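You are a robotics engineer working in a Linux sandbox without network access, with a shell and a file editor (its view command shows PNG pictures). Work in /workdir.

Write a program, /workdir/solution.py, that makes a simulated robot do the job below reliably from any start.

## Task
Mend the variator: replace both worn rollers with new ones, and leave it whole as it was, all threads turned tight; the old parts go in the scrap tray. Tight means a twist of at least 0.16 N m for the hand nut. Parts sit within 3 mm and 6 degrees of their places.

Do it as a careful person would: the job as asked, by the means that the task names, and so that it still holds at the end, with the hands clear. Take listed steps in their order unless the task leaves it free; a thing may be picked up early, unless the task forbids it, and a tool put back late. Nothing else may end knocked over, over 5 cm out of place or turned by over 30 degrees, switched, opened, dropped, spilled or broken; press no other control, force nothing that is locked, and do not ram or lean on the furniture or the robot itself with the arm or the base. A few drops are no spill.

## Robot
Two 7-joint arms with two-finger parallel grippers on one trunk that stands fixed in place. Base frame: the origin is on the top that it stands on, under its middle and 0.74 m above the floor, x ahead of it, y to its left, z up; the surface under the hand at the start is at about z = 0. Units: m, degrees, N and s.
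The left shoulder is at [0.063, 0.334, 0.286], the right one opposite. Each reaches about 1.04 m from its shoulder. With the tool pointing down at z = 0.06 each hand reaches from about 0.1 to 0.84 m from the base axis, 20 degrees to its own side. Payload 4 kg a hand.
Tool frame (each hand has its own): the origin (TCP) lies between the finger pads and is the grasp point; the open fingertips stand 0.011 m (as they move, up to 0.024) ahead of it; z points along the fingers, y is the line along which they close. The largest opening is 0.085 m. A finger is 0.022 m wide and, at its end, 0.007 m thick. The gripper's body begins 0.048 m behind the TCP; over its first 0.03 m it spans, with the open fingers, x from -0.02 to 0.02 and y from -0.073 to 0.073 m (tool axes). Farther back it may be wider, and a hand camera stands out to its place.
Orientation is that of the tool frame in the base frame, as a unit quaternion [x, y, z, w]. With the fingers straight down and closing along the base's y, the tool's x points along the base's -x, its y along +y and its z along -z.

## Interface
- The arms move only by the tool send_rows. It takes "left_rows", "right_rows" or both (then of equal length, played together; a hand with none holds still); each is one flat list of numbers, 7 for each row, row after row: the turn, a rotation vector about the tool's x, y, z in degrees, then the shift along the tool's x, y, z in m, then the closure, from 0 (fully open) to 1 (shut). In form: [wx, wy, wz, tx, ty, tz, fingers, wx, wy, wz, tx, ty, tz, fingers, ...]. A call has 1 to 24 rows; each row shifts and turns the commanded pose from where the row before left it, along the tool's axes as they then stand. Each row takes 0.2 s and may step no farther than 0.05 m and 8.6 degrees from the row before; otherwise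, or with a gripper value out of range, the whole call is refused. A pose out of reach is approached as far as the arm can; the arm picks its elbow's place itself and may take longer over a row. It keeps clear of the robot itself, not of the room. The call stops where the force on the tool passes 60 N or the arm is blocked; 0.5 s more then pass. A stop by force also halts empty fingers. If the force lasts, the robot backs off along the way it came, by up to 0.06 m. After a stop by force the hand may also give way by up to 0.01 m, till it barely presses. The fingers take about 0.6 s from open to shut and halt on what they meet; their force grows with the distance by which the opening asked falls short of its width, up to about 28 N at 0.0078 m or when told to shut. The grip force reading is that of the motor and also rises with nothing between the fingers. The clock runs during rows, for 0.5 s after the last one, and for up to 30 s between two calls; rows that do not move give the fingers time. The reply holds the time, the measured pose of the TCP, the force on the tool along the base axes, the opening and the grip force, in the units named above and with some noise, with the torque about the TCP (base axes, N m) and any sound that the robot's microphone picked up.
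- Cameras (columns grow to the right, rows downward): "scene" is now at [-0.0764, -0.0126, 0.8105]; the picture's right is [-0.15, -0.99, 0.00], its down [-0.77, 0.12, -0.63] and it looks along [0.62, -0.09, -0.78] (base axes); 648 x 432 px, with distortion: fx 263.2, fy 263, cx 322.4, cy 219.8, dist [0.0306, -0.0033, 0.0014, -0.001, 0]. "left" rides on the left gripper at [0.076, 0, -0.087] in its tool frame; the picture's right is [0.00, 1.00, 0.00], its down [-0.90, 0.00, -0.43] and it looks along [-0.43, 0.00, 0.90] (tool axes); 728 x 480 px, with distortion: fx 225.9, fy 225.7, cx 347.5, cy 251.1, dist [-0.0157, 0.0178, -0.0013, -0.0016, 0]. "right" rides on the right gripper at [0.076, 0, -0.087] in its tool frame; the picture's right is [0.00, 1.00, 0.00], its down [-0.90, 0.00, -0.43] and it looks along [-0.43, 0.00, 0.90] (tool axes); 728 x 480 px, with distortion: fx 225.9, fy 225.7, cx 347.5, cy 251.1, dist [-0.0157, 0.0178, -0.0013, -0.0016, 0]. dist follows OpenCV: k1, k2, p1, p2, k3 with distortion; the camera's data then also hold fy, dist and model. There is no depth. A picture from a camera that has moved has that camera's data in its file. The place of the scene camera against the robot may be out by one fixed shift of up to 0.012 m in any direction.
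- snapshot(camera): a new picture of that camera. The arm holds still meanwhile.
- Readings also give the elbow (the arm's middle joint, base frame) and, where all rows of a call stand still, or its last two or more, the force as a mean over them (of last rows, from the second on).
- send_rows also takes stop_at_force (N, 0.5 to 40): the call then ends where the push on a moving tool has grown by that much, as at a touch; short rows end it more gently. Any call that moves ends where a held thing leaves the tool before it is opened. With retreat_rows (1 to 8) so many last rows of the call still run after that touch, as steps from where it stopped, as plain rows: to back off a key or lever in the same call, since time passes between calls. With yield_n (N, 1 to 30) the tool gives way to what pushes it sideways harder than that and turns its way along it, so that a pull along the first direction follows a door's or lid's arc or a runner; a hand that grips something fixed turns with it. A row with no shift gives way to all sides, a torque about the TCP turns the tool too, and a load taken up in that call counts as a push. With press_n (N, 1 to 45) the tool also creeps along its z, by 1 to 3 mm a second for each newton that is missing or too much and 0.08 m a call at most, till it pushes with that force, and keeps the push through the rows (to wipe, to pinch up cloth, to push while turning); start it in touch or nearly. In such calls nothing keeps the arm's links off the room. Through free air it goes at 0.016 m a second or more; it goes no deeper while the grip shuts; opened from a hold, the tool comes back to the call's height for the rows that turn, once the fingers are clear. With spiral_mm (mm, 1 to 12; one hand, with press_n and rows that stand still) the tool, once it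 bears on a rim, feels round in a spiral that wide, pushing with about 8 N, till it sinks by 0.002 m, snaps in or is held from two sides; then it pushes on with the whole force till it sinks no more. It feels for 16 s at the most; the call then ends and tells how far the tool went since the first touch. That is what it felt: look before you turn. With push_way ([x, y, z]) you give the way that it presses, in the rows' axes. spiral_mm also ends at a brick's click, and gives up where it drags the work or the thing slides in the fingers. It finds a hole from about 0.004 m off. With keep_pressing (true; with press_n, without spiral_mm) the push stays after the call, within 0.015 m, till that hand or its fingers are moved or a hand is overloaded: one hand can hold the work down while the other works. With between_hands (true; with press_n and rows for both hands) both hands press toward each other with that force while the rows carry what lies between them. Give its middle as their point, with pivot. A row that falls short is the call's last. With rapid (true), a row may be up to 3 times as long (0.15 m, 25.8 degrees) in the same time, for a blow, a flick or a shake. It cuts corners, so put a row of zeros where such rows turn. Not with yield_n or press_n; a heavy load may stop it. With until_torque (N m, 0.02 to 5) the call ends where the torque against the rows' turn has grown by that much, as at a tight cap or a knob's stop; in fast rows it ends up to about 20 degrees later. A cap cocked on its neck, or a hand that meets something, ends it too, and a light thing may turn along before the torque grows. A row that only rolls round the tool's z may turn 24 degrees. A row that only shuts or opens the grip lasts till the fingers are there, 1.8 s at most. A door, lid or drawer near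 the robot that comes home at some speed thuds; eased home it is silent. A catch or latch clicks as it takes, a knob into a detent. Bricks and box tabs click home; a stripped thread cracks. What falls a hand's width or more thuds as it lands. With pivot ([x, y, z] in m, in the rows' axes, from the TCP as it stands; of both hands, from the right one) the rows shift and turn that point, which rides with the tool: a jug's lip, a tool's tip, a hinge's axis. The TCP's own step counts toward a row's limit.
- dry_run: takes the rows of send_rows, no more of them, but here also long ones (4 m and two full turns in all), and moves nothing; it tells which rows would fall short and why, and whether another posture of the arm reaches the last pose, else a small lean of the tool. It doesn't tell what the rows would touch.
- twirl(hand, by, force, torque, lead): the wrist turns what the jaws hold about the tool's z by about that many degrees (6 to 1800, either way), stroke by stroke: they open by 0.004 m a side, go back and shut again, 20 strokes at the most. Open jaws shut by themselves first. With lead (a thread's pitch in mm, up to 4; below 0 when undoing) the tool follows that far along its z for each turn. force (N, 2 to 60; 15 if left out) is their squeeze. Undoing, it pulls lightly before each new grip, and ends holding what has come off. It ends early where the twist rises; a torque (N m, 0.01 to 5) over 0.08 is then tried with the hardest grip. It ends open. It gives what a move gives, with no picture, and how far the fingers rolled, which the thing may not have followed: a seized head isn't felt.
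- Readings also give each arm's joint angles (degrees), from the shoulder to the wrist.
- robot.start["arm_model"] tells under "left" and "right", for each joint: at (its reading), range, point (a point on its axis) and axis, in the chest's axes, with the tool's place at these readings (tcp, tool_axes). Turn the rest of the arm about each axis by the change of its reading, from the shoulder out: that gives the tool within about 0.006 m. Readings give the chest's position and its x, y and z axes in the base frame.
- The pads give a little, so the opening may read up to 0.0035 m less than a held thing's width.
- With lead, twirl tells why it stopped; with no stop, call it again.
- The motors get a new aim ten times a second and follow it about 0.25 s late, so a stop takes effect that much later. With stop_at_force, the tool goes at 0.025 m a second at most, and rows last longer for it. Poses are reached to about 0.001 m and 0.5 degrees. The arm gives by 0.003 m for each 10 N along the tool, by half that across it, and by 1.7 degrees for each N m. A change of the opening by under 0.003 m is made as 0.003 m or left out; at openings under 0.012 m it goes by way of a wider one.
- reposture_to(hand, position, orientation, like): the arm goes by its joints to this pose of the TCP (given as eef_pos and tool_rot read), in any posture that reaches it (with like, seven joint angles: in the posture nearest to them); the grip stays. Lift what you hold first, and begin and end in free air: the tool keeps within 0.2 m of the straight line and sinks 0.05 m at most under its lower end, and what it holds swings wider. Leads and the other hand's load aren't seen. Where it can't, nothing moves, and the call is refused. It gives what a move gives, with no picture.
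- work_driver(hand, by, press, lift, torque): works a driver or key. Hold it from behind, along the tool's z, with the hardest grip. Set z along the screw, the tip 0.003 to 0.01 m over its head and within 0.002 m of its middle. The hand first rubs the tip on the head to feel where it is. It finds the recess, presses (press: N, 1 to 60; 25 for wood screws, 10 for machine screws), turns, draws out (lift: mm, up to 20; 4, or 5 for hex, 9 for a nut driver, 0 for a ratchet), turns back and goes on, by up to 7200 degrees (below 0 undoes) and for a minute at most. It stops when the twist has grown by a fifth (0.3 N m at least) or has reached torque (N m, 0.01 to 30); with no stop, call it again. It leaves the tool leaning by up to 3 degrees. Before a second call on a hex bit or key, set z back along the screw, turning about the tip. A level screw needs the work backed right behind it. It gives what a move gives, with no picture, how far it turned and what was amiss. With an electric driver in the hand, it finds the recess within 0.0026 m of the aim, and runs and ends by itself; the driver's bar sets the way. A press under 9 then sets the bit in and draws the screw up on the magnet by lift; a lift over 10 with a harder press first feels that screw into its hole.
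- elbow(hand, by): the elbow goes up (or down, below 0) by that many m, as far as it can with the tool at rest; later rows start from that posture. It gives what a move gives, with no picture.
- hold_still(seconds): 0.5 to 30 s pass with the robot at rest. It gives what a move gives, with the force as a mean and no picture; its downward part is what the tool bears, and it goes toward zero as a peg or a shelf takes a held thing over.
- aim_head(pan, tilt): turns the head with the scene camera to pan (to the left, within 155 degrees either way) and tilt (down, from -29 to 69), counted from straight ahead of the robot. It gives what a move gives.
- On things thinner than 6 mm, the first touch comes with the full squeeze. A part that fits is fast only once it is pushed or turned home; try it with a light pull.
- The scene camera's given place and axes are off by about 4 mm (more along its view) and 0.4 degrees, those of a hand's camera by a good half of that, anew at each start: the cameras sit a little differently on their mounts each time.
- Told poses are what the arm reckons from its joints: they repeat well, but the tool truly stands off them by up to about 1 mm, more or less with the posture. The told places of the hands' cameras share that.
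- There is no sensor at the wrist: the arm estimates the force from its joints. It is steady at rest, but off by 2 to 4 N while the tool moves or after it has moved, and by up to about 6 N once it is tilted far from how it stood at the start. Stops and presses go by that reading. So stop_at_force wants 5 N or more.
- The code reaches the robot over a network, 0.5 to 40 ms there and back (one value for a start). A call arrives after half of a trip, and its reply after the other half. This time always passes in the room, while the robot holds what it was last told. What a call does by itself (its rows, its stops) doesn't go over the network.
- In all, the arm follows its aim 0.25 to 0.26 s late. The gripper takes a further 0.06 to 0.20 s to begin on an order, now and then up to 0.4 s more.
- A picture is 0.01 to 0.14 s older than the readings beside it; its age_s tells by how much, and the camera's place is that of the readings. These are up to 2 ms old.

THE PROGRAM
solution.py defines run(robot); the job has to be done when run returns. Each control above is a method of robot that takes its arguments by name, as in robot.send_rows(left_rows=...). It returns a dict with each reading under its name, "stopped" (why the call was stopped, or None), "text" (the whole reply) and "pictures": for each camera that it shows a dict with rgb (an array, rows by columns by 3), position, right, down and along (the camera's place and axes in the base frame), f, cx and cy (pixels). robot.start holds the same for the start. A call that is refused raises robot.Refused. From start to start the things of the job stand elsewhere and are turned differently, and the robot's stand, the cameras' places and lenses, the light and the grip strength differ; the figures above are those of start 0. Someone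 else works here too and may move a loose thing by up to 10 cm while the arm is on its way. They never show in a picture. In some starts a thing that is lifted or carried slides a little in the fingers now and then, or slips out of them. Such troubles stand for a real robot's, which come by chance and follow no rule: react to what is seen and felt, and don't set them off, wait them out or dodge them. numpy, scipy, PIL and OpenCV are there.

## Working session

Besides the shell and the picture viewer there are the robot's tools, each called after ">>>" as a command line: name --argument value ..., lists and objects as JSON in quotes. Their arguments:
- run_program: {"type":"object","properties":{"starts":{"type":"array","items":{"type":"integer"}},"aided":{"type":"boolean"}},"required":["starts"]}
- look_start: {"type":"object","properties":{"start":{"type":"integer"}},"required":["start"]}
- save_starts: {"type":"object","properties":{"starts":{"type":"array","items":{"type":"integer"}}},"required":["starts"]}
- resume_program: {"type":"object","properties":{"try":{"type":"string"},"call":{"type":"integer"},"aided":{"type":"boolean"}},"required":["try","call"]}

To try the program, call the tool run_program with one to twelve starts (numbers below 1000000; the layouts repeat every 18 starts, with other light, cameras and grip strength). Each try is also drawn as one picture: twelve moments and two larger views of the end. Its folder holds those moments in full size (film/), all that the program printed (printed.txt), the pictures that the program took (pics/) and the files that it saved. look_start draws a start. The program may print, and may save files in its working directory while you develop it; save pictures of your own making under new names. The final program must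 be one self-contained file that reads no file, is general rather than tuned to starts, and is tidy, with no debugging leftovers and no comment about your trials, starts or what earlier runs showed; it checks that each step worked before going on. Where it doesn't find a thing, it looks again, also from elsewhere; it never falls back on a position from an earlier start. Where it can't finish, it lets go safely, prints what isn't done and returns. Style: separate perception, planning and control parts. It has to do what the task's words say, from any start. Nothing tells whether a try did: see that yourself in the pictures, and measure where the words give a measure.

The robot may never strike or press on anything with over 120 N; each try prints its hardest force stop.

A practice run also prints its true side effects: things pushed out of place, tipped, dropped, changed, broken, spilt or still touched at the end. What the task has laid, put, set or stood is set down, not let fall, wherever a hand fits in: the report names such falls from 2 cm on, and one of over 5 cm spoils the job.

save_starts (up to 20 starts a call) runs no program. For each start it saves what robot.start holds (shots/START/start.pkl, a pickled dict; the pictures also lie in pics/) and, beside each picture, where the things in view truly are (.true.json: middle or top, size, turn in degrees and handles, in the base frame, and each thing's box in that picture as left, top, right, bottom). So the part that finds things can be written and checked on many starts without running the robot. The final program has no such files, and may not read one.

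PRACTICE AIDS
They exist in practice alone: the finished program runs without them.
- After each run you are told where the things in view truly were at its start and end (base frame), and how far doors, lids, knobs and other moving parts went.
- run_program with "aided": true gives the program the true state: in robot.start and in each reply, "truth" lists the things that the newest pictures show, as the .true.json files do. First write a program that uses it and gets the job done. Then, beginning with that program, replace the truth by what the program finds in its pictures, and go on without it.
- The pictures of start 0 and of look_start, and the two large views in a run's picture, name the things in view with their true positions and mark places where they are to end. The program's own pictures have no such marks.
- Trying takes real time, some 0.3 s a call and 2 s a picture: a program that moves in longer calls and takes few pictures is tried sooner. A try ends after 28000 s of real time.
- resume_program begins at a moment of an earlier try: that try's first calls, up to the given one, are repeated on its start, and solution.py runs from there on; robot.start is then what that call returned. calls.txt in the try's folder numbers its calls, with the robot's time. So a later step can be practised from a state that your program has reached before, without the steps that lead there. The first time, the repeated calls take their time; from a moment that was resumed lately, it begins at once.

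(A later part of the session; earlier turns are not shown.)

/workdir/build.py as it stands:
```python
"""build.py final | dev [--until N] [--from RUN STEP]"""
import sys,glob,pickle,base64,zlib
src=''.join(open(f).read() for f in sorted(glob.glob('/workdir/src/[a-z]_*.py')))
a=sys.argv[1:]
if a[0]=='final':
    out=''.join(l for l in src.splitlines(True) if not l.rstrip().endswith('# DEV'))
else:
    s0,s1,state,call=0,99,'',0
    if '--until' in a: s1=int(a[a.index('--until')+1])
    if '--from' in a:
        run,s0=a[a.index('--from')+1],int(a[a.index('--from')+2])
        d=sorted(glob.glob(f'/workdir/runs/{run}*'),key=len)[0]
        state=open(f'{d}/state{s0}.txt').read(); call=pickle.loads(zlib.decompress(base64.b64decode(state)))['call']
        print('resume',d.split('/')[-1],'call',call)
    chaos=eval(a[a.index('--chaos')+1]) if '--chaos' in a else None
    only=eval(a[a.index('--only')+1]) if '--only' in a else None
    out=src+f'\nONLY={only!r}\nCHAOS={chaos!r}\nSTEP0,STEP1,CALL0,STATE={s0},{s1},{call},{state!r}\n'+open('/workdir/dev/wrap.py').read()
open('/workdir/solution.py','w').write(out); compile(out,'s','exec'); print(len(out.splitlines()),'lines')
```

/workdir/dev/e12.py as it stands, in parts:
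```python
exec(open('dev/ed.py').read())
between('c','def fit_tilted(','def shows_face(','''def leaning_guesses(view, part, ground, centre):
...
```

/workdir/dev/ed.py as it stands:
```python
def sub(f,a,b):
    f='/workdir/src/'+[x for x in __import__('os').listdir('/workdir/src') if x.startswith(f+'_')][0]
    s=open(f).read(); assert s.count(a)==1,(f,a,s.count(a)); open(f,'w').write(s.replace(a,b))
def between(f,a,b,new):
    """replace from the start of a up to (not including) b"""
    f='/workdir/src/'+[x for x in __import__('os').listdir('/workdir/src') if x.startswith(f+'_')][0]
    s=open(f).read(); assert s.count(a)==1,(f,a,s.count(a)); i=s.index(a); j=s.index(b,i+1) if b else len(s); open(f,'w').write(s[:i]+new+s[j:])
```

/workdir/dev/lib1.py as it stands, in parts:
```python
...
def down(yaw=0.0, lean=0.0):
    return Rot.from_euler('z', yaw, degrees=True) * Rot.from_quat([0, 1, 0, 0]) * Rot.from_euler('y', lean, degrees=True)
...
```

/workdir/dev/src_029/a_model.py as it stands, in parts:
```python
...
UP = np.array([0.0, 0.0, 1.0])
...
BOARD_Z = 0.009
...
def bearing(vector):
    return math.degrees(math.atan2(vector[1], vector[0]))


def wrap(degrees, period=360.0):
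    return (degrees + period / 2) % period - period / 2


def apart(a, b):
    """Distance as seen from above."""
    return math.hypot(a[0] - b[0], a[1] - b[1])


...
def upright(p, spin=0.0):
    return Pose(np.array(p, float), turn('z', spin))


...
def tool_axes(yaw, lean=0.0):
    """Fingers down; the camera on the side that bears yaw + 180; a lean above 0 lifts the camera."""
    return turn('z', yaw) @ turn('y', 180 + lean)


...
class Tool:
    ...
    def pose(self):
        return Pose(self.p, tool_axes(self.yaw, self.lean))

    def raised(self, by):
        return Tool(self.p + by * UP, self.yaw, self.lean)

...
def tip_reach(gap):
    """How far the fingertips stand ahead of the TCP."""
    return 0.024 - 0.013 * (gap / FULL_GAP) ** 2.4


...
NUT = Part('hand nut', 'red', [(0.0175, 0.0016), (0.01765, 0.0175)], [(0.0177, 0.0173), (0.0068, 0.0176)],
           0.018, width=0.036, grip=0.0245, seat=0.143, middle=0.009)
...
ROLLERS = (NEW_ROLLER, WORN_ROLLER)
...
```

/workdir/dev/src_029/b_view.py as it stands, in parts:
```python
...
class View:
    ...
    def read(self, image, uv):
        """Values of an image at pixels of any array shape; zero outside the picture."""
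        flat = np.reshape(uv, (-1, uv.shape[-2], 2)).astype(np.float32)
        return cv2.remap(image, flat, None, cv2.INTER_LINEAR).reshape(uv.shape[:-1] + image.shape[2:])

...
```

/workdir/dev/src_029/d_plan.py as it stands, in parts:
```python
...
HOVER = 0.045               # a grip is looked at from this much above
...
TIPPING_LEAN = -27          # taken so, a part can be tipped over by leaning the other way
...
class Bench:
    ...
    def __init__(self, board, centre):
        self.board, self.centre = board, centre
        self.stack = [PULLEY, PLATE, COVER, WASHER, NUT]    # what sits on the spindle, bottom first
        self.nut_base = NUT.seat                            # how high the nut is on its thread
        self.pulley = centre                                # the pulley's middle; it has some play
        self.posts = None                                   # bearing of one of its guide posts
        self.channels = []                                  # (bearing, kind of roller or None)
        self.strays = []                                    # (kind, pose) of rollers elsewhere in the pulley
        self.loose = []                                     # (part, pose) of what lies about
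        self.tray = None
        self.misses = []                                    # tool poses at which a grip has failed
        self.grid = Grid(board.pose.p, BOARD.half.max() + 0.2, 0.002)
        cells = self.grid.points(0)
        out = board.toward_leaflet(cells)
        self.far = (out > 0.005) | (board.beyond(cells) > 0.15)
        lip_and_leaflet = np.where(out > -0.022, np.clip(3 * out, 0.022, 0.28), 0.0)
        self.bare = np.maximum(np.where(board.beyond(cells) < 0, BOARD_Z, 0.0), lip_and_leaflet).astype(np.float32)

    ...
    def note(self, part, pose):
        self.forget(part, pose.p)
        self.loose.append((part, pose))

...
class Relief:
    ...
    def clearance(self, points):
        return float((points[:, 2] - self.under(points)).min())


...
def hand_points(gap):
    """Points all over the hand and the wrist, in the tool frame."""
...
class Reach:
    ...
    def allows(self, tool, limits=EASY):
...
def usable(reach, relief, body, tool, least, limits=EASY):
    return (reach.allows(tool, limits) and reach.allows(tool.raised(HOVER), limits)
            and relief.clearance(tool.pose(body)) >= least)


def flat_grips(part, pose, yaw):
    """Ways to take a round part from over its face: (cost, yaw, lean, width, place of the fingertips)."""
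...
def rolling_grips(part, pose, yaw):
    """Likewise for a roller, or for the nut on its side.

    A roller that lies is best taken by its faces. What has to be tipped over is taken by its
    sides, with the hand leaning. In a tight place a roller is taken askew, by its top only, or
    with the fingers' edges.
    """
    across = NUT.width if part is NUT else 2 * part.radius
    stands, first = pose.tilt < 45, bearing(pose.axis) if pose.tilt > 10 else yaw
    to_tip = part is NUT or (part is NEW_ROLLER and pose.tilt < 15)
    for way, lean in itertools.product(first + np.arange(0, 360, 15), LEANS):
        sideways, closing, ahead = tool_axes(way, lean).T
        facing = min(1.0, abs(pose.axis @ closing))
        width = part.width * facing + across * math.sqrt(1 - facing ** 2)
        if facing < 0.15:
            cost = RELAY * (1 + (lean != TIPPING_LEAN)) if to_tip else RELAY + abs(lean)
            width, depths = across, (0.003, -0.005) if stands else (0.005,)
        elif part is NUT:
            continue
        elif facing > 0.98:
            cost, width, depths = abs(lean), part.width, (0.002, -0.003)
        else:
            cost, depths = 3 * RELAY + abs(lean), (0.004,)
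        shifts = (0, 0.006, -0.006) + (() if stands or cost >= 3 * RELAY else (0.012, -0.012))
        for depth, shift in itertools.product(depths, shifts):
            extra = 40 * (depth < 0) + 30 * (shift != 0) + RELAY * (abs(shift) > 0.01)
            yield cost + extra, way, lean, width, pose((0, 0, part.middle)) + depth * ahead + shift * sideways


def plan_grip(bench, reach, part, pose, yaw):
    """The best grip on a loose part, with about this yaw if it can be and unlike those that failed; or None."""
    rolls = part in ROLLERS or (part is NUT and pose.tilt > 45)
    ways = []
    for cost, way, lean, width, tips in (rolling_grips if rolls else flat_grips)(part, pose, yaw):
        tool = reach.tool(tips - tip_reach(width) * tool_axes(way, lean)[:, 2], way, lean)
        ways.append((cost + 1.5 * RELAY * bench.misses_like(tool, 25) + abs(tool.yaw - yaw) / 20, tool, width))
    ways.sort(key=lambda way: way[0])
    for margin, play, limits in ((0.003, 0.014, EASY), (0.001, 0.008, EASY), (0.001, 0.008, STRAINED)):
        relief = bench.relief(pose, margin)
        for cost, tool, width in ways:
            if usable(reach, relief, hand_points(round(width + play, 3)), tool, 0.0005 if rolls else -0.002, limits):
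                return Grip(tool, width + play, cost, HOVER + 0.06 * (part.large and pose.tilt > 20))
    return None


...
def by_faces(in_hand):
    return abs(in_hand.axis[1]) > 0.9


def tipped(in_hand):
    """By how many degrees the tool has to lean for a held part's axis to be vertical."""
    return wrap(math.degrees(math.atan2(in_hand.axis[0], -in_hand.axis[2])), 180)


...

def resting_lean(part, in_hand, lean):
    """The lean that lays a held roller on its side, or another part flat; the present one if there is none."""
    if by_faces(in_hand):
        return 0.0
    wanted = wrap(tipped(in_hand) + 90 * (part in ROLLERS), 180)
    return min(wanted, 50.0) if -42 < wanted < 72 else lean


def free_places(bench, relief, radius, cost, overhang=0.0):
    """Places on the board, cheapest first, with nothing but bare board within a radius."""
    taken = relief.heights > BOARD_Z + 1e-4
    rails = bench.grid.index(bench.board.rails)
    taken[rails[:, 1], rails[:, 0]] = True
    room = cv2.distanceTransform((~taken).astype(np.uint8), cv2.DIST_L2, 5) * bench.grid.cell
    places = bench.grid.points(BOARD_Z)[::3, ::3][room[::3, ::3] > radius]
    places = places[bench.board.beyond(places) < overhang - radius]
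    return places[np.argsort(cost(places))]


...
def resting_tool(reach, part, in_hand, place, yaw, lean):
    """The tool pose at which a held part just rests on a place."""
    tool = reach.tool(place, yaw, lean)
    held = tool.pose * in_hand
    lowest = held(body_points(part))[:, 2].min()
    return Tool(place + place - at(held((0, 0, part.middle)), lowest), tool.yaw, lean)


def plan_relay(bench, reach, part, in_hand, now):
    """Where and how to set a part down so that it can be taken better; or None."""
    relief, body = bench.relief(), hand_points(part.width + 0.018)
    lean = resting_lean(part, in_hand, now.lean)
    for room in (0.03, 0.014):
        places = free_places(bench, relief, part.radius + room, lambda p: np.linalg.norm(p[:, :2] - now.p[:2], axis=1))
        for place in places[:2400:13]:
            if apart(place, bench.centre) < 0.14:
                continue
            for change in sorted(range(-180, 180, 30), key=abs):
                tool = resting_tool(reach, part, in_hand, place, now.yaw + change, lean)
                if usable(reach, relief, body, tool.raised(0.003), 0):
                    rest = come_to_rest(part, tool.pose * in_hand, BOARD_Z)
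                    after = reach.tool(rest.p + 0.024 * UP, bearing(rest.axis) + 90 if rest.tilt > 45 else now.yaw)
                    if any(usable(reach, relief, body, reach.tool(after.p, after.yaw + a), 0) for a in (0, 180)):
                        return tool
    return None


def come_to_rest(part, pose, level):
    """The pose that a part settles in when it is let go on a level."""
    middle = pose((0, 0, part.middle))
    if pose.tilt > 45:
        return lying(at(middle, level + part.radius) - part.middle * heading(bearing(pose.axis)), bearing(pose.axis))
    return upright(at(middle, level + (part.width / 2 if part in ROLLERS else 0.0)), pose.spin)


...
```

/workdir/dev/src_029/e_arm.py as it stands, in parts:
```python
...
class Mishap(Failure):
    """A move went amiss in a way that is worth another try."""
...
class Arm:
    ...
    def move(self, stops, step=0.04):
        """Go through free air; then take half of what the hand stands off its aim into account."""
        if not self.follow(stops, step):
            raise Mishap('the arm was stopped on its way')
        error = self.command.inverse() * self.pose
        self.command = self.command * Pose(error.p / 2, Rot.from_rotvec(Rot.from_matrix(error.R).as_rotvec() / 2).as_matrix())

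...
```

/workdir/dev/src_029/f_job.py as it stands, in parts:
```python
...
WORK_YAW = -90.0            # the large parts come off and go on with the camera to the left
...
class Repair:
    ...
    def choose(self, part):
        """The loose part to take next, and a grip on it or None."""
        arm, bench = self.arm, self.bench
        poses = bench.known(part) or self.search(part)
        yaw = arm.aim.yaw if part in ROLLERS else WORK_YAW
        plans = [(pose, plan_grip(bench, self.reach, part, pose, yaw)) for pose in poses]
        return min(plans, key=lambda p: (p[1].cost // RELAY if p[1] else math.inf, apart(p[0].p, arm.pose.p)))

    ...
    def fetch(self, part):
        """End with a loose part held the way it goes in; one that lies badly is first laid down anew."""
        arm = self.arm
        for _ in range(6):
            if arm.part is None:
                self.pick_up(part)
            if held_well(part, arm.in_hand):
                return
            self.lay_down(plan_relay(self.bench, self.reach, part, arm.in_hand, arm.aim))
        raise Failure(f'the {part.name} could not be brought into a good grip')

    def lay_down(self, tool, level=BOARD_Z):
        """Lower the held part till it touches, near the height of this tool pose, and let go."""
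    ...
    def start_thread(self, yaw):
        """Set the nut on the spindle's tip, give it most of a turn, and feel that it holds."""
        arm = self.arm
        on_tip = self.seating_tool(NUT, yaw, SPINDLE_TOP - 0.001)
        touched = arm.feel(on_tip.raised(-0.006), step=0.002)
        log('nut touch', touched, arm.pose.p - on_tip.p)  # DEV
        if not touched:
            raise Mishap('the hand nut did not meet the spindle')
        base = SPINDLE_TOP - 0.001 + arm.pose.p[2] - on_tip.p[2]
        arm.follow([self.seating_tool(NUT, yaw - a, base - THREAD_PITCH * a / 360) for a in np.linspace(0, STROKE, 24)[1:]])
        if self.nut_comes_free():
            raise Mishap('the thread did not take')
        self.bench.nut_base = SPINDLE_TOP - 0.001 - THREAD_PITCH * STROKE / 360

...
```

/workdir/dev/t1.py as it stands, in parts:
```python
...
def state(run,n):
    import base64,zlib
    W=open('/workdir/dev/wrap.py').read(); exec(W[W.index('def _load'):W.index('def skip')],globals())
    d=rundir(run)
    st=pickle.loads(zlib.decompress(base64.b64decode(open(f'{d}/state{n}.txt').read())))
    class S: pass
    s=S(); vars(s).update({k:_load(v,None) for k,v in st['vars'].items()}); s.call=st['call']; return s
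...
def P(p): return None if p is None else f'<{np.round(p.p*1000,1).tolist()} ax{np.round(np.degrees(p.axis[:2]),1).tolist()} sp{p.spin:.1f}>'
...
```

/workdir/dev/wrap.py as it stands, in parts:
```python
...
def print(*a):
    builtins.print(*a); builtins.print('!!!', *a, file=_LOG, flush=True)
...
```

View /workdir/v.png

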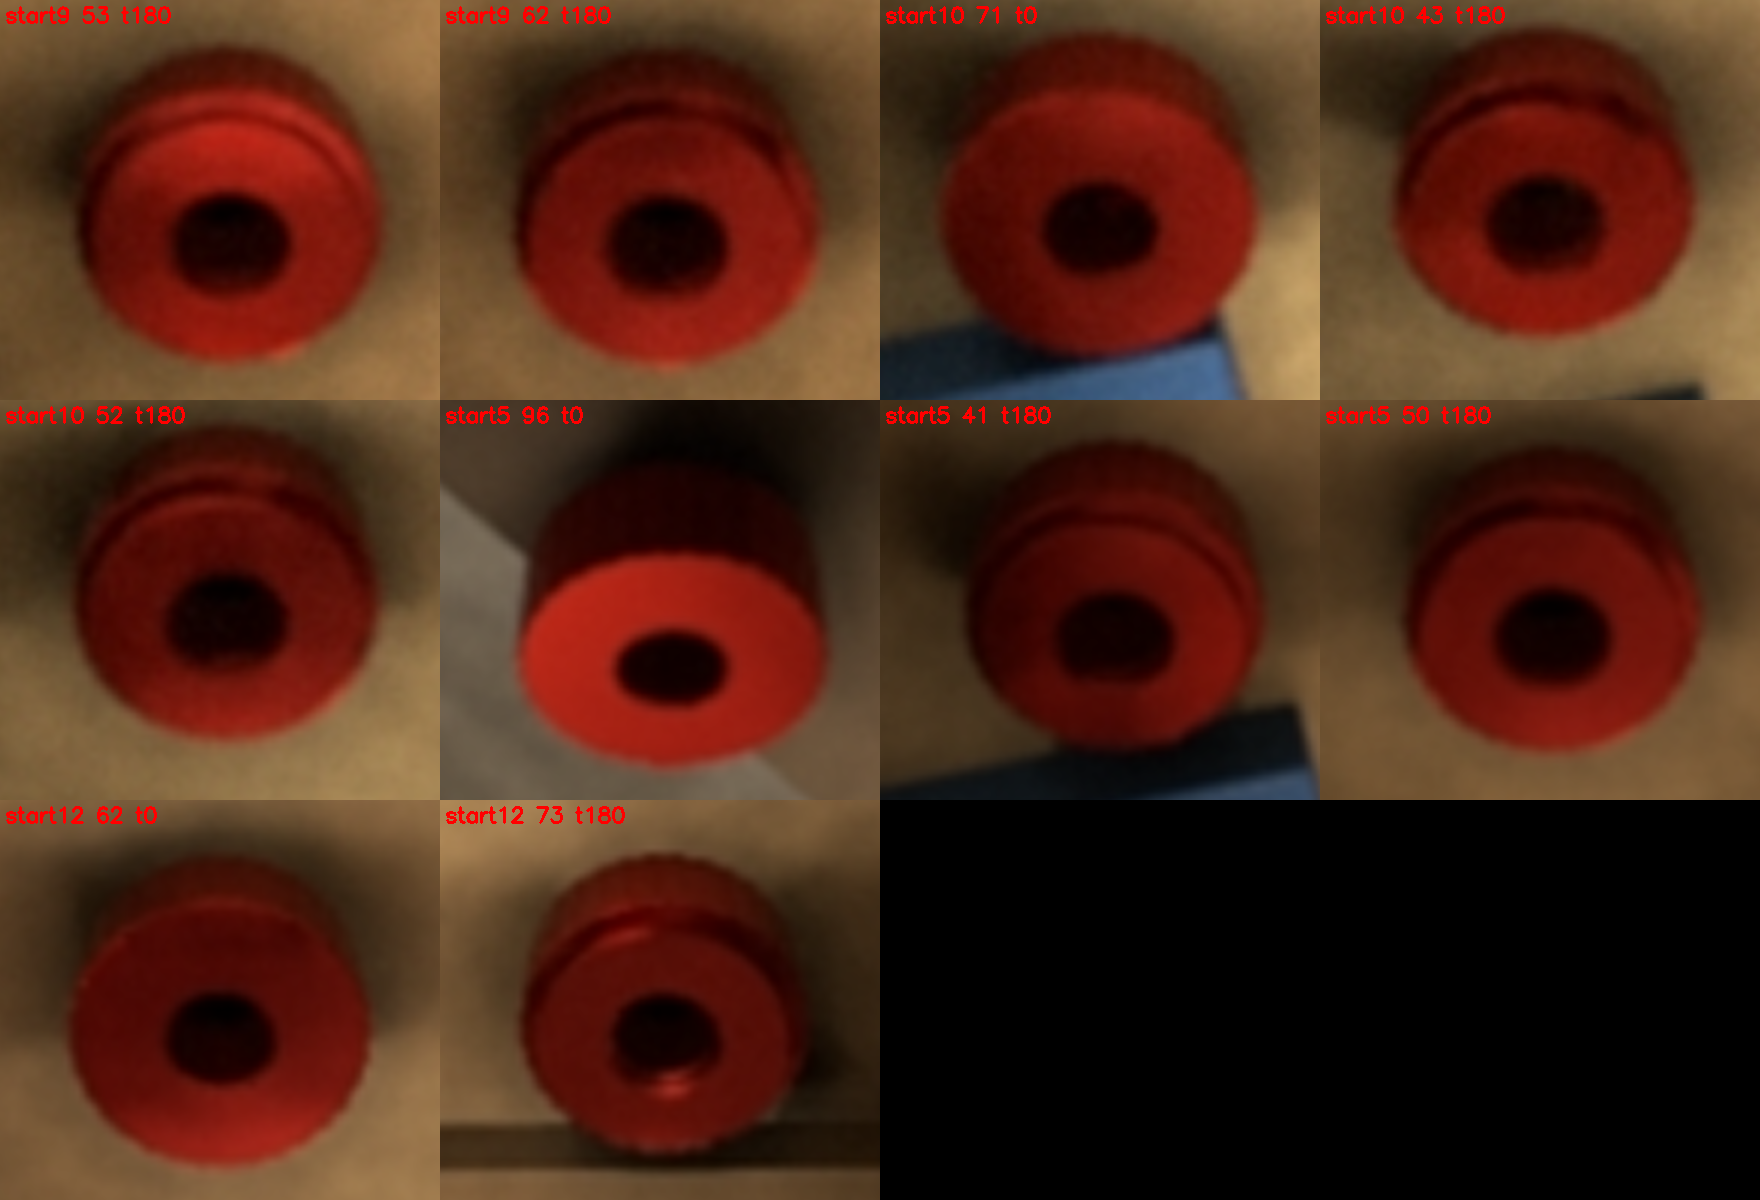

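```bash
cd /workdir; cat > /tmp/e.py <<'E'
exec(open('dev/ed.py').read())
sub('d', """        self.nut_base = NUT.seat                            # how high the nut is on its thread
""", """        self.nut_base = NUT.seat                            # how high the nut is on its thread
        self.inverted = None                                # the nut, while it is taken to be upside down
""")
sub('d', """    \"\"\"Likewise for a roller, or for the nut on its side.
""", """    \"\"\"Likewise for a roller, or for the nut on its side or upside down.
""")
sub('d', """    rolls = part in ROLLERS or (part is NUT and pose.tilt > 45)
""", """    rolls = part in ROLLERS or part is bench.inverted or (part is NUT and pose.tilt > 45)
""")
between('d', "def resting_lean(", "def free_places(", '''def resting_lean(in_hand, on_side, lean):
    """The lean that lays a held part on its side, or else flat; the present one if there is none."""
    if by_faces(in_hand):
        return 0.0
    wanted = wrap(tipped(in_hand) + 90 * on_side, 180)
    return min(wanted, 50.0) if -42 < wanted < 72 else lean


''')
between('d', "def plan_relay(", "def come_to_rest(", '''def plan_relay(bench, reach, part, in_hand, now):
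    """Where and how to set a part down so that it can be taken better; or None.

    The nut is turned over by way of its side: it is tipped twice with the same yaw.
    """
    def next_grips(tool):
        rest = come_to_rest(part, tool.pose * in_hand, BOARD_Z)
        p = rest((0, 0, part.middle)) + 0.024 * UP
        if part is NUT and rest.tilt > 45:
            return [reach.tool(p, tool.yaw, TIPPING_LEAN)]
        return [reach.tool(p, (bearing(rest.axis) + 90 if rest.tilt > 45 else now.yaw) + half) for half in (0, 180)]

    relief, body = bench.relief(), hand_points(part.width + 0.018)
    lean = resting_lean(in_hand, part in ROLLERS or part is bench.inverted, now.lean)
    for room in (0.03, 0.014):
        places = free_places(bench, relief, part.radius + room, lambda p: np.linalg.norm(p[:, :2] - now.p[:2], axis=1))
        places = [place for place in places[:2400:13] if apart(place, bench.centre) > 0.14]
        for place, change in itertools.product(places, sorted(range(-180, 180, 30), key=abs)):
            tool = resting_tool(reach, part, in_hand, place, now.yaw + change, lean)
            if (usable(reach, relief, body, tool.raised(0.003), 0)
                    and any(usable(reach, relief, body, grip, 0) for grip in next_grips(tool))):
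                return tool
    return None


''')
sub('f', """        yaw = arm.aim.yaw if part in ROLLERS else WORK_YAW
        plans = [(pose, plan_grip(bench, self.reach, part, pose, yaw)) for pose in poses]
""", """        yaw = arm.aim.yaw if part in ROLLERS or poses[0].tilt > 80 else WORK_YAW
        plans = [(pose, plan_grip(bench, self.reach, part, pose, yaw)) for pose in poses]
""")
sub('f', """            self.lay_down(plan_relay(self.bench, self.reach, part, arm.in_hand, arm.aim))
""", """            self.lay_down(plan_relay(self.bench, self.reach, part, arm.in_hand, arm.aim))
            self.bench.inverted = None
""")
sub('f', """        if not touched:
            raise Mishap('the hand nut did not meet the spindle')
""", """        if not touched:
            self.bench.inverted = NUT
            arm.move([on_tip.raised(0.012)], 0.01)
            raise Mishap('the hand nut met no thread and seems to be upside down')
""")
E
python /tmp/e.py; grep -n "=== step 10" runs/030_start9/log.txt;  python build.py dev --only 0,1,10 --chaos "'small'"
```

```text
103:=== step 10 screw the hand nut tight (after call 60)
2304 lines
```

>>> run_program --starts '[9,14,15,16,17,3]' --aided true

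```text
start 9: the program ran to its end; ended at 182 s after 94 calls; force stops 0; side effects: none; picture: runs/031_start9/film.png
truly, at the start (base frame, m): fan pulley middle [0.52, -0.23, 0.053], turned 0.0 degrees; sliding pulley middle [0.52, -0.23, 0.089], turned 0.0 degrees; variator roller middle [0.719, -0.249, 0.02], turned 180.0 degrees; variator roller middle [0.714, -0.302, 0.02], turned 110.0 degrees; dust cover middle [0.52, -0.23, 0.116], turned 0.0 degrees; clamp washer middle [0.52, -0.23, 0.14], turned 0.0 degrees; hand nut middle [0.52, -0.23, 0.152], turned 0.0 degrees; scrap top [0.79, -0.08, 0.013], turned 0.0 degrees; variator stand middle [0.52, -0.23, 0.082], turned 0.0 degrees; variator leaflet middle [0.576, 0.137, 0.133], turned 4.0 degrees
truly, at the end (base frame, m): fan pulley middle [0.52, -0.231, 0.053], turned 0.0 degrees; sliding pulley middle [0.52, -0.231, 0.089], turned 0.0 degrees; variator roller middle [0.719, -0.25, 0.02], turned 180.0 degrees; variator roller middle [0.714, -0.302, 0.02], turned 110.0 degrees; dust cover middle [0.52, -0.231, 0.116], turned 0.0 degrees; clamp washer middle [0.52, -0.231, 0.14], turned 0.0 degrees; hand nut middle [0.719, -0.048, 0.027], turned -153.0 degrees; scrap top [0.791, -0.08, 0.013], turned -1.0 degrees; variator leaflet middle [0.576, 0.137, 0.133], turned 4.0 degrees; scrap tray middle [0.791, -0.08, 0.024], turned -1.0 degrees; variator board middle [0.52, -0.155, 0.011], turned 0.0 degrees; variator stand middle [0.52, -0.231, 0.082], turned 0.0 degrees
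Trying again: the hand nut slipped out of the fingers.
Trying again: the hand nut slipped out of the fingers.
Trying again: the hand nut slipped out of the fingers.
Could not screw the hand nut tight: no way was found to pick the hand nut up. Not done: screw the hand nut tight; check the whole.

start 14: the program ran to its end; ended at 311 s after 140 calls; force stops 0; side effects: none; picture: runs/031_start14/film.png
truly, at the start (base frame, m): fan pulley middle [0.52, -0.23, 0.053], turned 0.0 degrees; sliding pulley middle [0.52, -0.23, 0.089], turned 0.0 degrees; variator roller middle [0.709, -0.26, 0.02], turned 4.0 degrees; variator roller middle [0.721, -0.16, 0.02], turned -106.0 degrees; dust cover middle [0.52, -0.23, 0.116], turned 0.0 degrees; clamp washer middle [0.52, -0.23, 0.14], turned 0.0 degrees; hand nut middle [0.52, -0.23, 0.152], turned 0.0 degrees; scrap top [0.79, -0.08, 0.013], turned 0.0 degrees; variator stand middle [0.52, -0.23, 0.082], turned 0.0 degrees; variator leaflet middle [0.544, 0.139, 0.133], turned 1.0 degrees
truly, at the end (base frame, m): fan pulley middle [0.519, -0.231, 0.053], turned 0.0 degrees; sliding pulley middle [0.519, -0.231, 0.089], turned 0.0 degrees; variator roller middle [0.709, -0.26, 0.02], turned 5.0 degrees; variator roller middle [0.721, -0.161, 0.02], turned -106.0 degrees; dust cover middle [0.519, -0.231, 0.116], turned 0.0 degrees; clamp washer middle [0.519, -0.231, 0.14], turned 0.0 degrees; hand nut middle [0.519, -0.231, 0.152], turned -177.0 degrees; scrap top [0.79, -0.081, 0.013], turned 0.0 degrees; variator stand middle [0.519, -0.231, 0.082], turned 0.0 degrees; variator board middle [0.52, -0.156, 0.011], turned 0.0 degrees; scrap tray middle [0.79, -0.081, 0.024],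 turned 0.0 degrees; variator leaflet middle [0.544, 0.139, 0.133], turned 1.0 degrees
Trying again: the hand nut slipped out of the fingers.
Trying again: the arm was stopped on its way.
Trying again: the hand nut slipped out of the fingers.
Trying again: the hand nut slipped out of the fingers.
The variator is mended.

start 15: the program ran to its end; ended at 336 s after 151 calls; force stops 0; side effects: none; picture: runs/031_start15/film.png
truly, at the start (base frame, m): fan pulley middle [0.52, -0.23, 0.053], turned 0.0 degrees; sliding pulley middle [0.52, -0.23, 0.089], turned 0.0 degrees; variator roller middle [0.721, -0.29, 0.02], turned -97.0 degrees; variator roller middle [0.718, -0.226, 0.02], turned -180.0 degrees; dust cover middle [0.52, -0.23, 0.116], turned 0.0 degrees; clamp washer middle [0.52, -0.23, 0.14], turned 0.0 degrees; hand nut middle [0.52, -0.23, 0.152], turned 0.0 degrees; scrap top [0.79, -0.08, 0.013], turned 0.0 degrees; variator leaflet middle [0.516, 0.131, 0.133], turned 0.0 degrees
truly, at the end (base frame, m): fan pulley middle [0.52, -0.231, 0.053], turned 0.0 degrees; sliding pulley middle [0.52, -0.231, 0.089], turned 0.0 degrees; variator roller middle [0.721, -0.291, 0.02], turned -97.0 degrees; variator roller middle [0.718, -0.227, 0.02], turned -180.0 degrees; dust cover middle [0.52, -0.231, 0.116], turned 0.0 degrees; clamp washer middle [0.52, -0.231, 0.14], turned 0.0 degrees; hand nut middle [0.52, -0.231, 0.152], turned -144.0 degrees; scrap top [0.79, -0.081, 0.013], turned 0.0 degrees; variator stand middle [0.52, -0.231, 0.082], turned 0.0 degrees; variator board middle [0.52, -0.156, 0.011], turned 0.0 degrees; scrap tray middle [0.79, -0.081, 0.024], turned 0.0 degrees; variator leaflet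 middle [0.516, 0.131, 0.133], turned 0.0 degrees
Trying again: the hand nut slipped out of the fingers.
Trying again: the hand nut slipped out of the fingers.
Trying again: the hand nut slipped out of the fingers.
Trying again: the hand nut slipped out of the fingers.
The variator is mended.

start 16: the program ran to its end; ended at 345 s after 169 calls; force stops 0; side effects: none; picture: runs/031_start16/film.png
truly, at the start (base frame, m): fan pulley middle [0.52, -0.23, 0.053], turned 0.0 degrees; sliding pulley middle [0.52, -0.23, 0.089], turned 0.0 degrees; variator roller middle [0.65, -0.139, 0.02], turned -60.0 degrees; variator roller middle [0.671, -0.236, 0.02], turned -92.0 degrees; dust cover middle [0.52, -0.23, 0.116], turned 0.0 degrees; clamp washer middle [0.52, -0.23, 0.14], turned 0.0 degrees; hand nut middle [0.52, -0.23, 0.152], turned 0.0 degrees; scrap top [0.79, -0.08, 0.013], turned 0.0 degrees; variator leaflet middle [0.589, 0.163, 0.133], turned 10.0 degrees; variator board middle [0.52, -0.155, 0.011], turned 0.0 degrees
truly, at the end (base frame, m): fan pulley middle [0.519, -0.23, 0.053], turned 0.0 degrees; sliding pulley middle [0.519, -0.23, 0.089], turned 0.0 degrees; variator roller middle [0.649, -0.139, 0.02], turned -60.0 degrees; variator roller middle [0.671, -0.236, 0.02], turned -92.0 degrees; dust cover middle [0.519, -0.23, 0.116], turned 0.0 degrees; clamp washer middle [0.519, -0.23, 0.14], turned 0.0 degrees; hand nut middle [0.519, -0.23, 0.152], turned -131.0 degrees; scrap top [0.79, -0.08, 0.013], turned 0.0 degrees; variator stand middle [0.519, -0.23, 0.082], turned 0.0 degrees; variator board middle [0.519, -0.155, 0.011], turned 0.0 degrees; scrap tray middle [0.79, -0.08, 0.024], turned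 0.0 degrees; variator leaflet middle [0.589, 0.163, 0.133], turned 10.0 degrees
Trying again: the hand nut slipped out of the fingers.
Trying again: the hand nut slipped out of the fingers.
Trying again: the hand nut slipped out of the fingers.
The variator is mended.

start 17: the program ran to its end; ended at 169 s after 74 calls; force stops 0; side effects: none; picture: runs/031_start17/film.png
truly, at the start (base frame, m): fan pulley middle [0.52, -0.23, 0.053], turned 0.0 degrees; sliding pulley middle [0.52, -0.23, 0.089], turned 0.0 degrees; variator roller middle [0.679, -0.307, 0.02], turned -95.0 degrees; variator roller middle [0.704, -0.23, 0.02], turned -99.0 degrees; dust cover middle [0.52, -0.23, 0.116], turned 0.0 degrees; clamp washer middle [0.52, -0.23, 0.14], turned 0.0 degrees; hand nut middle [0.52, -0.23, 0.152], turned 0.0 degrees; scrap top [0.79, -0.08, 0.013], turned 0.0 degrees; variator leaflet middle [0.497, 0.158, 0.133], turned 10.0 degrees; variator stand middle [0.52, -0.23, 0.082], turned 0.0 degrees; variator board middle [0.52, -0.155, 0.011], turned 0.0 degrees; scrap tray middle [0.79, -0.08, 0.024], turned 0.0 degrees
truly, at the end (base frame, m): fan pulley middle [0.52, -0.23, 0.053], turned 0.0 degrees; sliding pulley middle [0.52, -0.23, 0.089], turned 0.0 degrees; variator roller middle [0.679, -0.307, 0.02], turned -95.0 degrees; variator roller middle [0.704, -0.23, 0.02], turned -99.0 degrees; dust cover middle [0.519, -0.23, 0.116], turned -1.0 degrees; clamp washer middle [0.519, -0.23, 0.14], turned -1.0 degrees; hand nut middle [1.019, -0.152, 0.018], turned 4.0 degrees; scrap top [0.79, -0.08, 0.013], turned 0.0 degrees; variator leaflet middle [0.497, 0.158, 0.133], turned 10.0 degrees; variator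 board middle [0.52, -0.155, 0.011], turned 0.0 degrees; variator stand middle [0.52, -0.23, 0.082], turned 0.0 degrees; scrap tray middle [0.79, -0.08, 0.024], turned 0.0 degrees
Trying again: the hand nut slipped out of the fingers.
Trying again: the hand nut slipped out of the fingers.
Could not undo the hand nut: no hand nut was found. Not done: undo the hand nut; take the washer off; take the dust cover off; take the ramp plate off; put the worn rollers in the scrap tray; fit the new rollers; put the ramp plate on; put the dust cover on; put the washer on; screw the hand nut tight; check the whole.

start 3: the program ran to its end; ended at 224 s after 126 calls; force stops 0; side effects: none; picture: runs/031_start3/film.png
truly, at the start (base frame, m): fan pulley middle [0.52, -0.23, 0.053], turned 0.0 degrees; sliding pulley middle [0.52, -0.23, 0.089], turned 0.0 degrees; variator roller middle [0.64, -0.148, 0.02], turned -132.0 degrees; variator roller middle [0.696, -0.313, 0.02], turned -41.0 degrees; dust cover middle [0.52, -0.23, 0.116], turned 0.0 degrees; clamp washer middle [0.52, -0.23, 0.14], turned 0.0 degrees; hand nut middle [0.52, -0.23, 0.152], turned 0.0 degrees; scrap top [0.79, -0.08, 0.013], turned 0.0 degrees; variator leaflet middle [0.581, 0.148, 0.133], turned -3.0 degrees
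truly, at the end (base frame, m): fan pulley middle [0.52, -0.23, 0.053], turned 0.0 degrees; sliding pulley middle [0.52, -0.23, 0.089], turned 0.0 degrees; variator roller middle [0.64, -0.148, 0.02], turned -132.0 degrees; variator roller middle [0.696, -0.312, 0.02], turned -41.0 degrees; dust cover middle [0.52, -0.23, 0.116], turned 0.0 degrees; clamp washer middle [0.52, -0.23, 0.14], turned 1.0 degrees; hand nut middle [0.331, -0.143, 0.018], turned 11.0 degrees; scrap top [0.79, -0.08, 0.013], turned 0.0 degrees; variator stand middle [0.52, -0.23, 0.082], turned 0.0 degrees; variator board middle [0.52, -0.155, 0.011], turned 0.0 degrees; variator leaflet middle [0.581, 0.148, 0.133], turned -3.0 degrees
Trying again: the hand nut slipped out of the fingers.
Trying again: the arm was stopped on its way.
Trying again: the hand nut slipped out of the fingers.
Could not screw the hand nut tight: the hand nut could not be brought into a good grip. Not done: screw the hand nut tight; check the whole.
```

```bash
cd /workdir; for s in 9 14 15 16 17 3; do echo "== $s"; grep "T hand nut" runs/031_start$s/log.txt | awk '{printf "%s%s%s t%s | ",$4,$5,$6,$10}'; echo; done; awk '/=== step 10/{f=1} f' runs/031_start3/log.txt | grep "pick\|lay\|T hand\|!!!\|send 1  .*g3" | cut -c1-200 | head -50
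```

```text
== 9
[543,-202,135] t0 | [552,-182,135] t0 | [629,-93,18] t0 | [719,-48,27] t90 | 
== 14
[554,-195,135] t0 | [624,-118,18] t0 | [558,-184,135] t0 | [557,-184,135] t0 | [517,-231,177] t1 | [519,-231,152] t0 | 
== 15
[575,-77,18] t0 | [630,-92,18] t0 | [494,-147,27] t90 | [499,-146,27] t90 | [565,-65,18] t0 | [534,-134,18] t0 | [552,-91,18] t0 | [518,-231,178] t1 | [520,-231,152] t0 | 
== 16
[596,-107,18] t0 | [623,-56,18] t0 | [579,-142,18] t0 | [581,-91,18] t0 | [546,-169,135] t0 | [519,-229,176] t1 | [519,-230,152] t0 | 
== 17
[548,-188,135] t0 | [1033,-151,18] t90 | [1019,-152,18] t90 | 
== 3
[464,-192,135] t0 | [264,-63,18] t0 | [297,-159,18] t180 | [331,-152,18] t180 | [331,-152,18] t180 | [331,-147,18] t180 | [330,-147,18] t180 | [331,-146,18] t180 | 
    pick hand nut <[264.3, -62.0, 9.0] ax[0.0, -0.0] sp-0.4> G(T<[264.3, -55.0, 33.5] y-90.0 l0.0> cost=30)
      T hand nut [264, -63, 18] yaw 56.0 tilt 0
    pick hand nut <[265.6, -61.9, 9.0] ax[0.0, -0.0] sp-0.0> G(T<[265.6, -61.9, 33.5] y-90.0 l0.0> cost=0)
59 143.2 send 1  [266.0, -62.3, 33.5] y-90.2 g35.1 F[-0.6, 0.8, 0.3] Tz0.01 j-18,8  
!!! Trying again: the hand nut slipped out of the fingers.
61 149.3 send 1  [451.5, -183.0, 194.0] y-29.9 g32.0 F[-1.3, -0.5, -0.9] Tz-0.08 j-45,107  
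      T hand nut [297, -159, 18] yaw 12.0 tilt 180
    pick hand nut <[297.4, -158.6, 9.0] ax[-0.0, -0.0] sp0.0> G(T<[297.4, -155.8, 34.7] y-90.0 l-7.0> cost=107)
    pick hand nut <[297.5, -156.7, 8.1] ax[2.9, -8.8] sp1.0> G(T<[300.4, -159.8, 34.5] y-41.8 l9.3> cost=107)
    pick hand nut <[297.0, -157.4, 9.0] ax[-0.0, -0.0] sp0.0> G(T<[297.0, -154.7, 34.6] y-90.0 l-7.0> cost=107)
    pick hand nut <[298.1, -158.1, 6.7] ax[-0.1, -2.9] sp-1.1> G(T<[298.1, -155.4, 32.3] y-90.0 l-7.0> cost=107)
75 166.4 send 1  [298.0, -155.1, 33.4] y-90.0 g35.1 F[-0.6, -0.4, 3.5] Tz-0.14 j-19,12  
    lay hand nut T<[330.4, -147.1, 35.5] y-90.0 l-9.9>
    pick hand nut <[330.8, -151.3, 9.0] ax[0.0, -0.0] sp-1.0> G(T<[330.8, -148.6, 34.7] y-90.0 l-7.0> cost=107)
      T hand nut [331, -152, 18] yaw 12.0 tilt 180
    pick hand nut <[331.9, -151.4, 5.9] ax[0.9, -2.2] sp-0.5> G(T<[331.9, -148.7, 31.6] y-90.0 l-7.0> cost=107)
84 177.1 send 1  [332.3, -148.0, 33.2] y-90.1 g35.1 F[-1.0, -0.7, 4.8] Tz0.04 j-21,17  
    lay hand nut T<[330.4, -147.0, 36.1] y-90.0 l-9.1>
    pick hand nut <[330.8, -151.4, 9.0] ax[0.0, -0.0] sp-0.6> G(T<[330.8, -148.7, 34.7] y-90.0 l-7.0> cost=107)
      T hand nut [331, -152, 18] yaw 11.0 tilt 180
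    pick hand nut <[331.8, -150.2, 6.8] ax[0.8, -3.0] sp0.8> G(T<[331.8, -147.4, 32.5] y-90.0 l-7.0> cost=107)
93 186.9 send 1  [332.1, -147.6, 33.2] y-90.2 g35.1 F[1.9, -0.3, 1.2] Tz-0.15 j-20,17  
    lay hand nut T<[330.4, -141.5, 35.2] y-90.0 l-9.8>
    pick hand nut <[330.9, -145.9, 9.0] ax[0.0, 0.0] sp1.0> G(T<[330.9, -143.1, 34.7] y-90.0 l-7.0> cost=107)
      T hand nut [331, -147, 18] yaw 12.0 tilt 180
    pick hand nut <[331.6, -145.8, 6.5] ax[1.0, -2.8] sp-0.6> G(T<[331.6, -143.1, 32.2] y-90.0 l-7.0> cost=107)
102 196.3 send 1  [331.6, -142.4, 33.3] y-89.8 g35.1 F[0.0, -1.0, 3.0] Tz-0.09 j-20,17  
    lay hand nut T<[330.4, -140.8, 35.6] y-90.0 l-9.7>
    pick hand nut <[330.1, -145.9, 9.0] ax[0.0, -0.0] sp-0.6> G(T<[330.1, -143.2, 34.7] y-90.0 l-7.0> cost=107)
      T hand nut [330, -147, 18] yaw 11.0 tilt 180
    pick hand nut <[330.9, -145.4, 6.9] ax[1.0, -2.6] sp-0.3> G(T<[330.9, -142.7, 32.6] y-90.0 l-7.0> cost=107)
111 205.8 send 1  [330.5, -142.8, 33.2] y-89.8 g35.1 F[-2.1, -1.0, 1.1] Tz-0.08 j-20,17  
    lay hand nut T<[330.4, -141.6, 35.1] y-90.0 l-9.3>
    pick hand nut <[329.7, -144.5, 9.0] ax[0.0, -0.0] sp-0.5> G(T<[329.7, -141.8, 34.7] y-90.0 l-7.0> cost=107)
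      T hand nut [331, -146, 18] yaw 11.0 tilt 180
    pick hand nut <[331.6, -142.8, 9.0] ax[0.0, 0.0] sp-0.0> G(T<[331.6, -140.1, 34.6] y-90.0 l-7.0> cost=107)
120 215.8 send 1  [332.0, -140.3, 34.8] y-90.3 g35.1 F[-0.5, -0.6, -0.5] Tz0.11 j-20,18  
    lay hand nut T<[330.4, -136.9, 34.8] y-90.0 l-6.9>
!!! Could not screw the hand nut tight: the hand nut could not be brought into a good grip. Not done: screw the hand nut tight; check the whole.
```

```bash
cd /workdir; cat > dev/q6.py <<'E'
exec(open('/workdir/dev/t1.py').read())
s=state('031_start3',10); b=s.bench
print([(p.name,P(q)) for p,q in b.loose], b.board.pose.p, b.board.leaflet)
pose=upright([0.331,-0.1514,0.009]); b.note(NUT,pose)
g=plan_grip(b,s.reach,NUT,pose,-90); print(g)
relief=b.relief(pose,0.003)
for cost,way,lean,width,tips in flat_grips(NUT,pose,-90):
    if lean==0 and way in (-90,0,90):
        tool=s.reach.tool(tips-tip_reach(width)*tool_axes(way,lean)[:,2],way,lean)
        print(cost,way,tool.p,s.reach.allows(tool),s.reach.allows(tool.raised(HOVER)),relief.clearance(tool.pose(hand_points(0.05))))
E
python dev/q6.py
```

```text
[('new roller', '<[638.9, -146.8, 20.4] ax[-42.4, 38.5] sp-44.0>'), ('new roller', '<[698.1, -311.9, 20.3] ax[-36.5, -44.2] sp42.7>'), ('hand nut', '<[264.3, -62.0, 9.0] ax[0.0, -0.0] sp-0.4>')] [ 0.52 -0.15  0.  ] [0. 1. 0.]
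Grip(tool=Tool(p=array([ 0.33, -0.15,  0.03]), yaw=np.float64(-90.0), lean=-7), opening=0.049999999999999996, cost=np.float64(107.00000000000003), hover=0.045)
0.0 -90 [ 0.33 -0.15  0.03] False True 0.0041277760128933215
30.0 -90 [ 0.33 -0.14  0.03] False True 0.0041277760128933215
30.0 -90 [ 0.33 -0.16  0.03] False True 0.0041277760128933215
0.0 0 [ 0.33 -0.15  0.03] False True 0.0041277760128933215
30.0 0 [ 0.32 -0.15  0.03] False True 0.0041277760128933215
30.0 0 [ 0.34 -0.15  0.03] False True 0.0041277760128933215
0.0 90 [ 0.33 -0.15  0.03] False True 0.0041277760128933215
30.0 90 [ 0.33 -0.16  0.03] False True 0.0041277760128933215
30.0 90 [ 0.33 -0.14  0.03] False True 0.0041277760128933215
```

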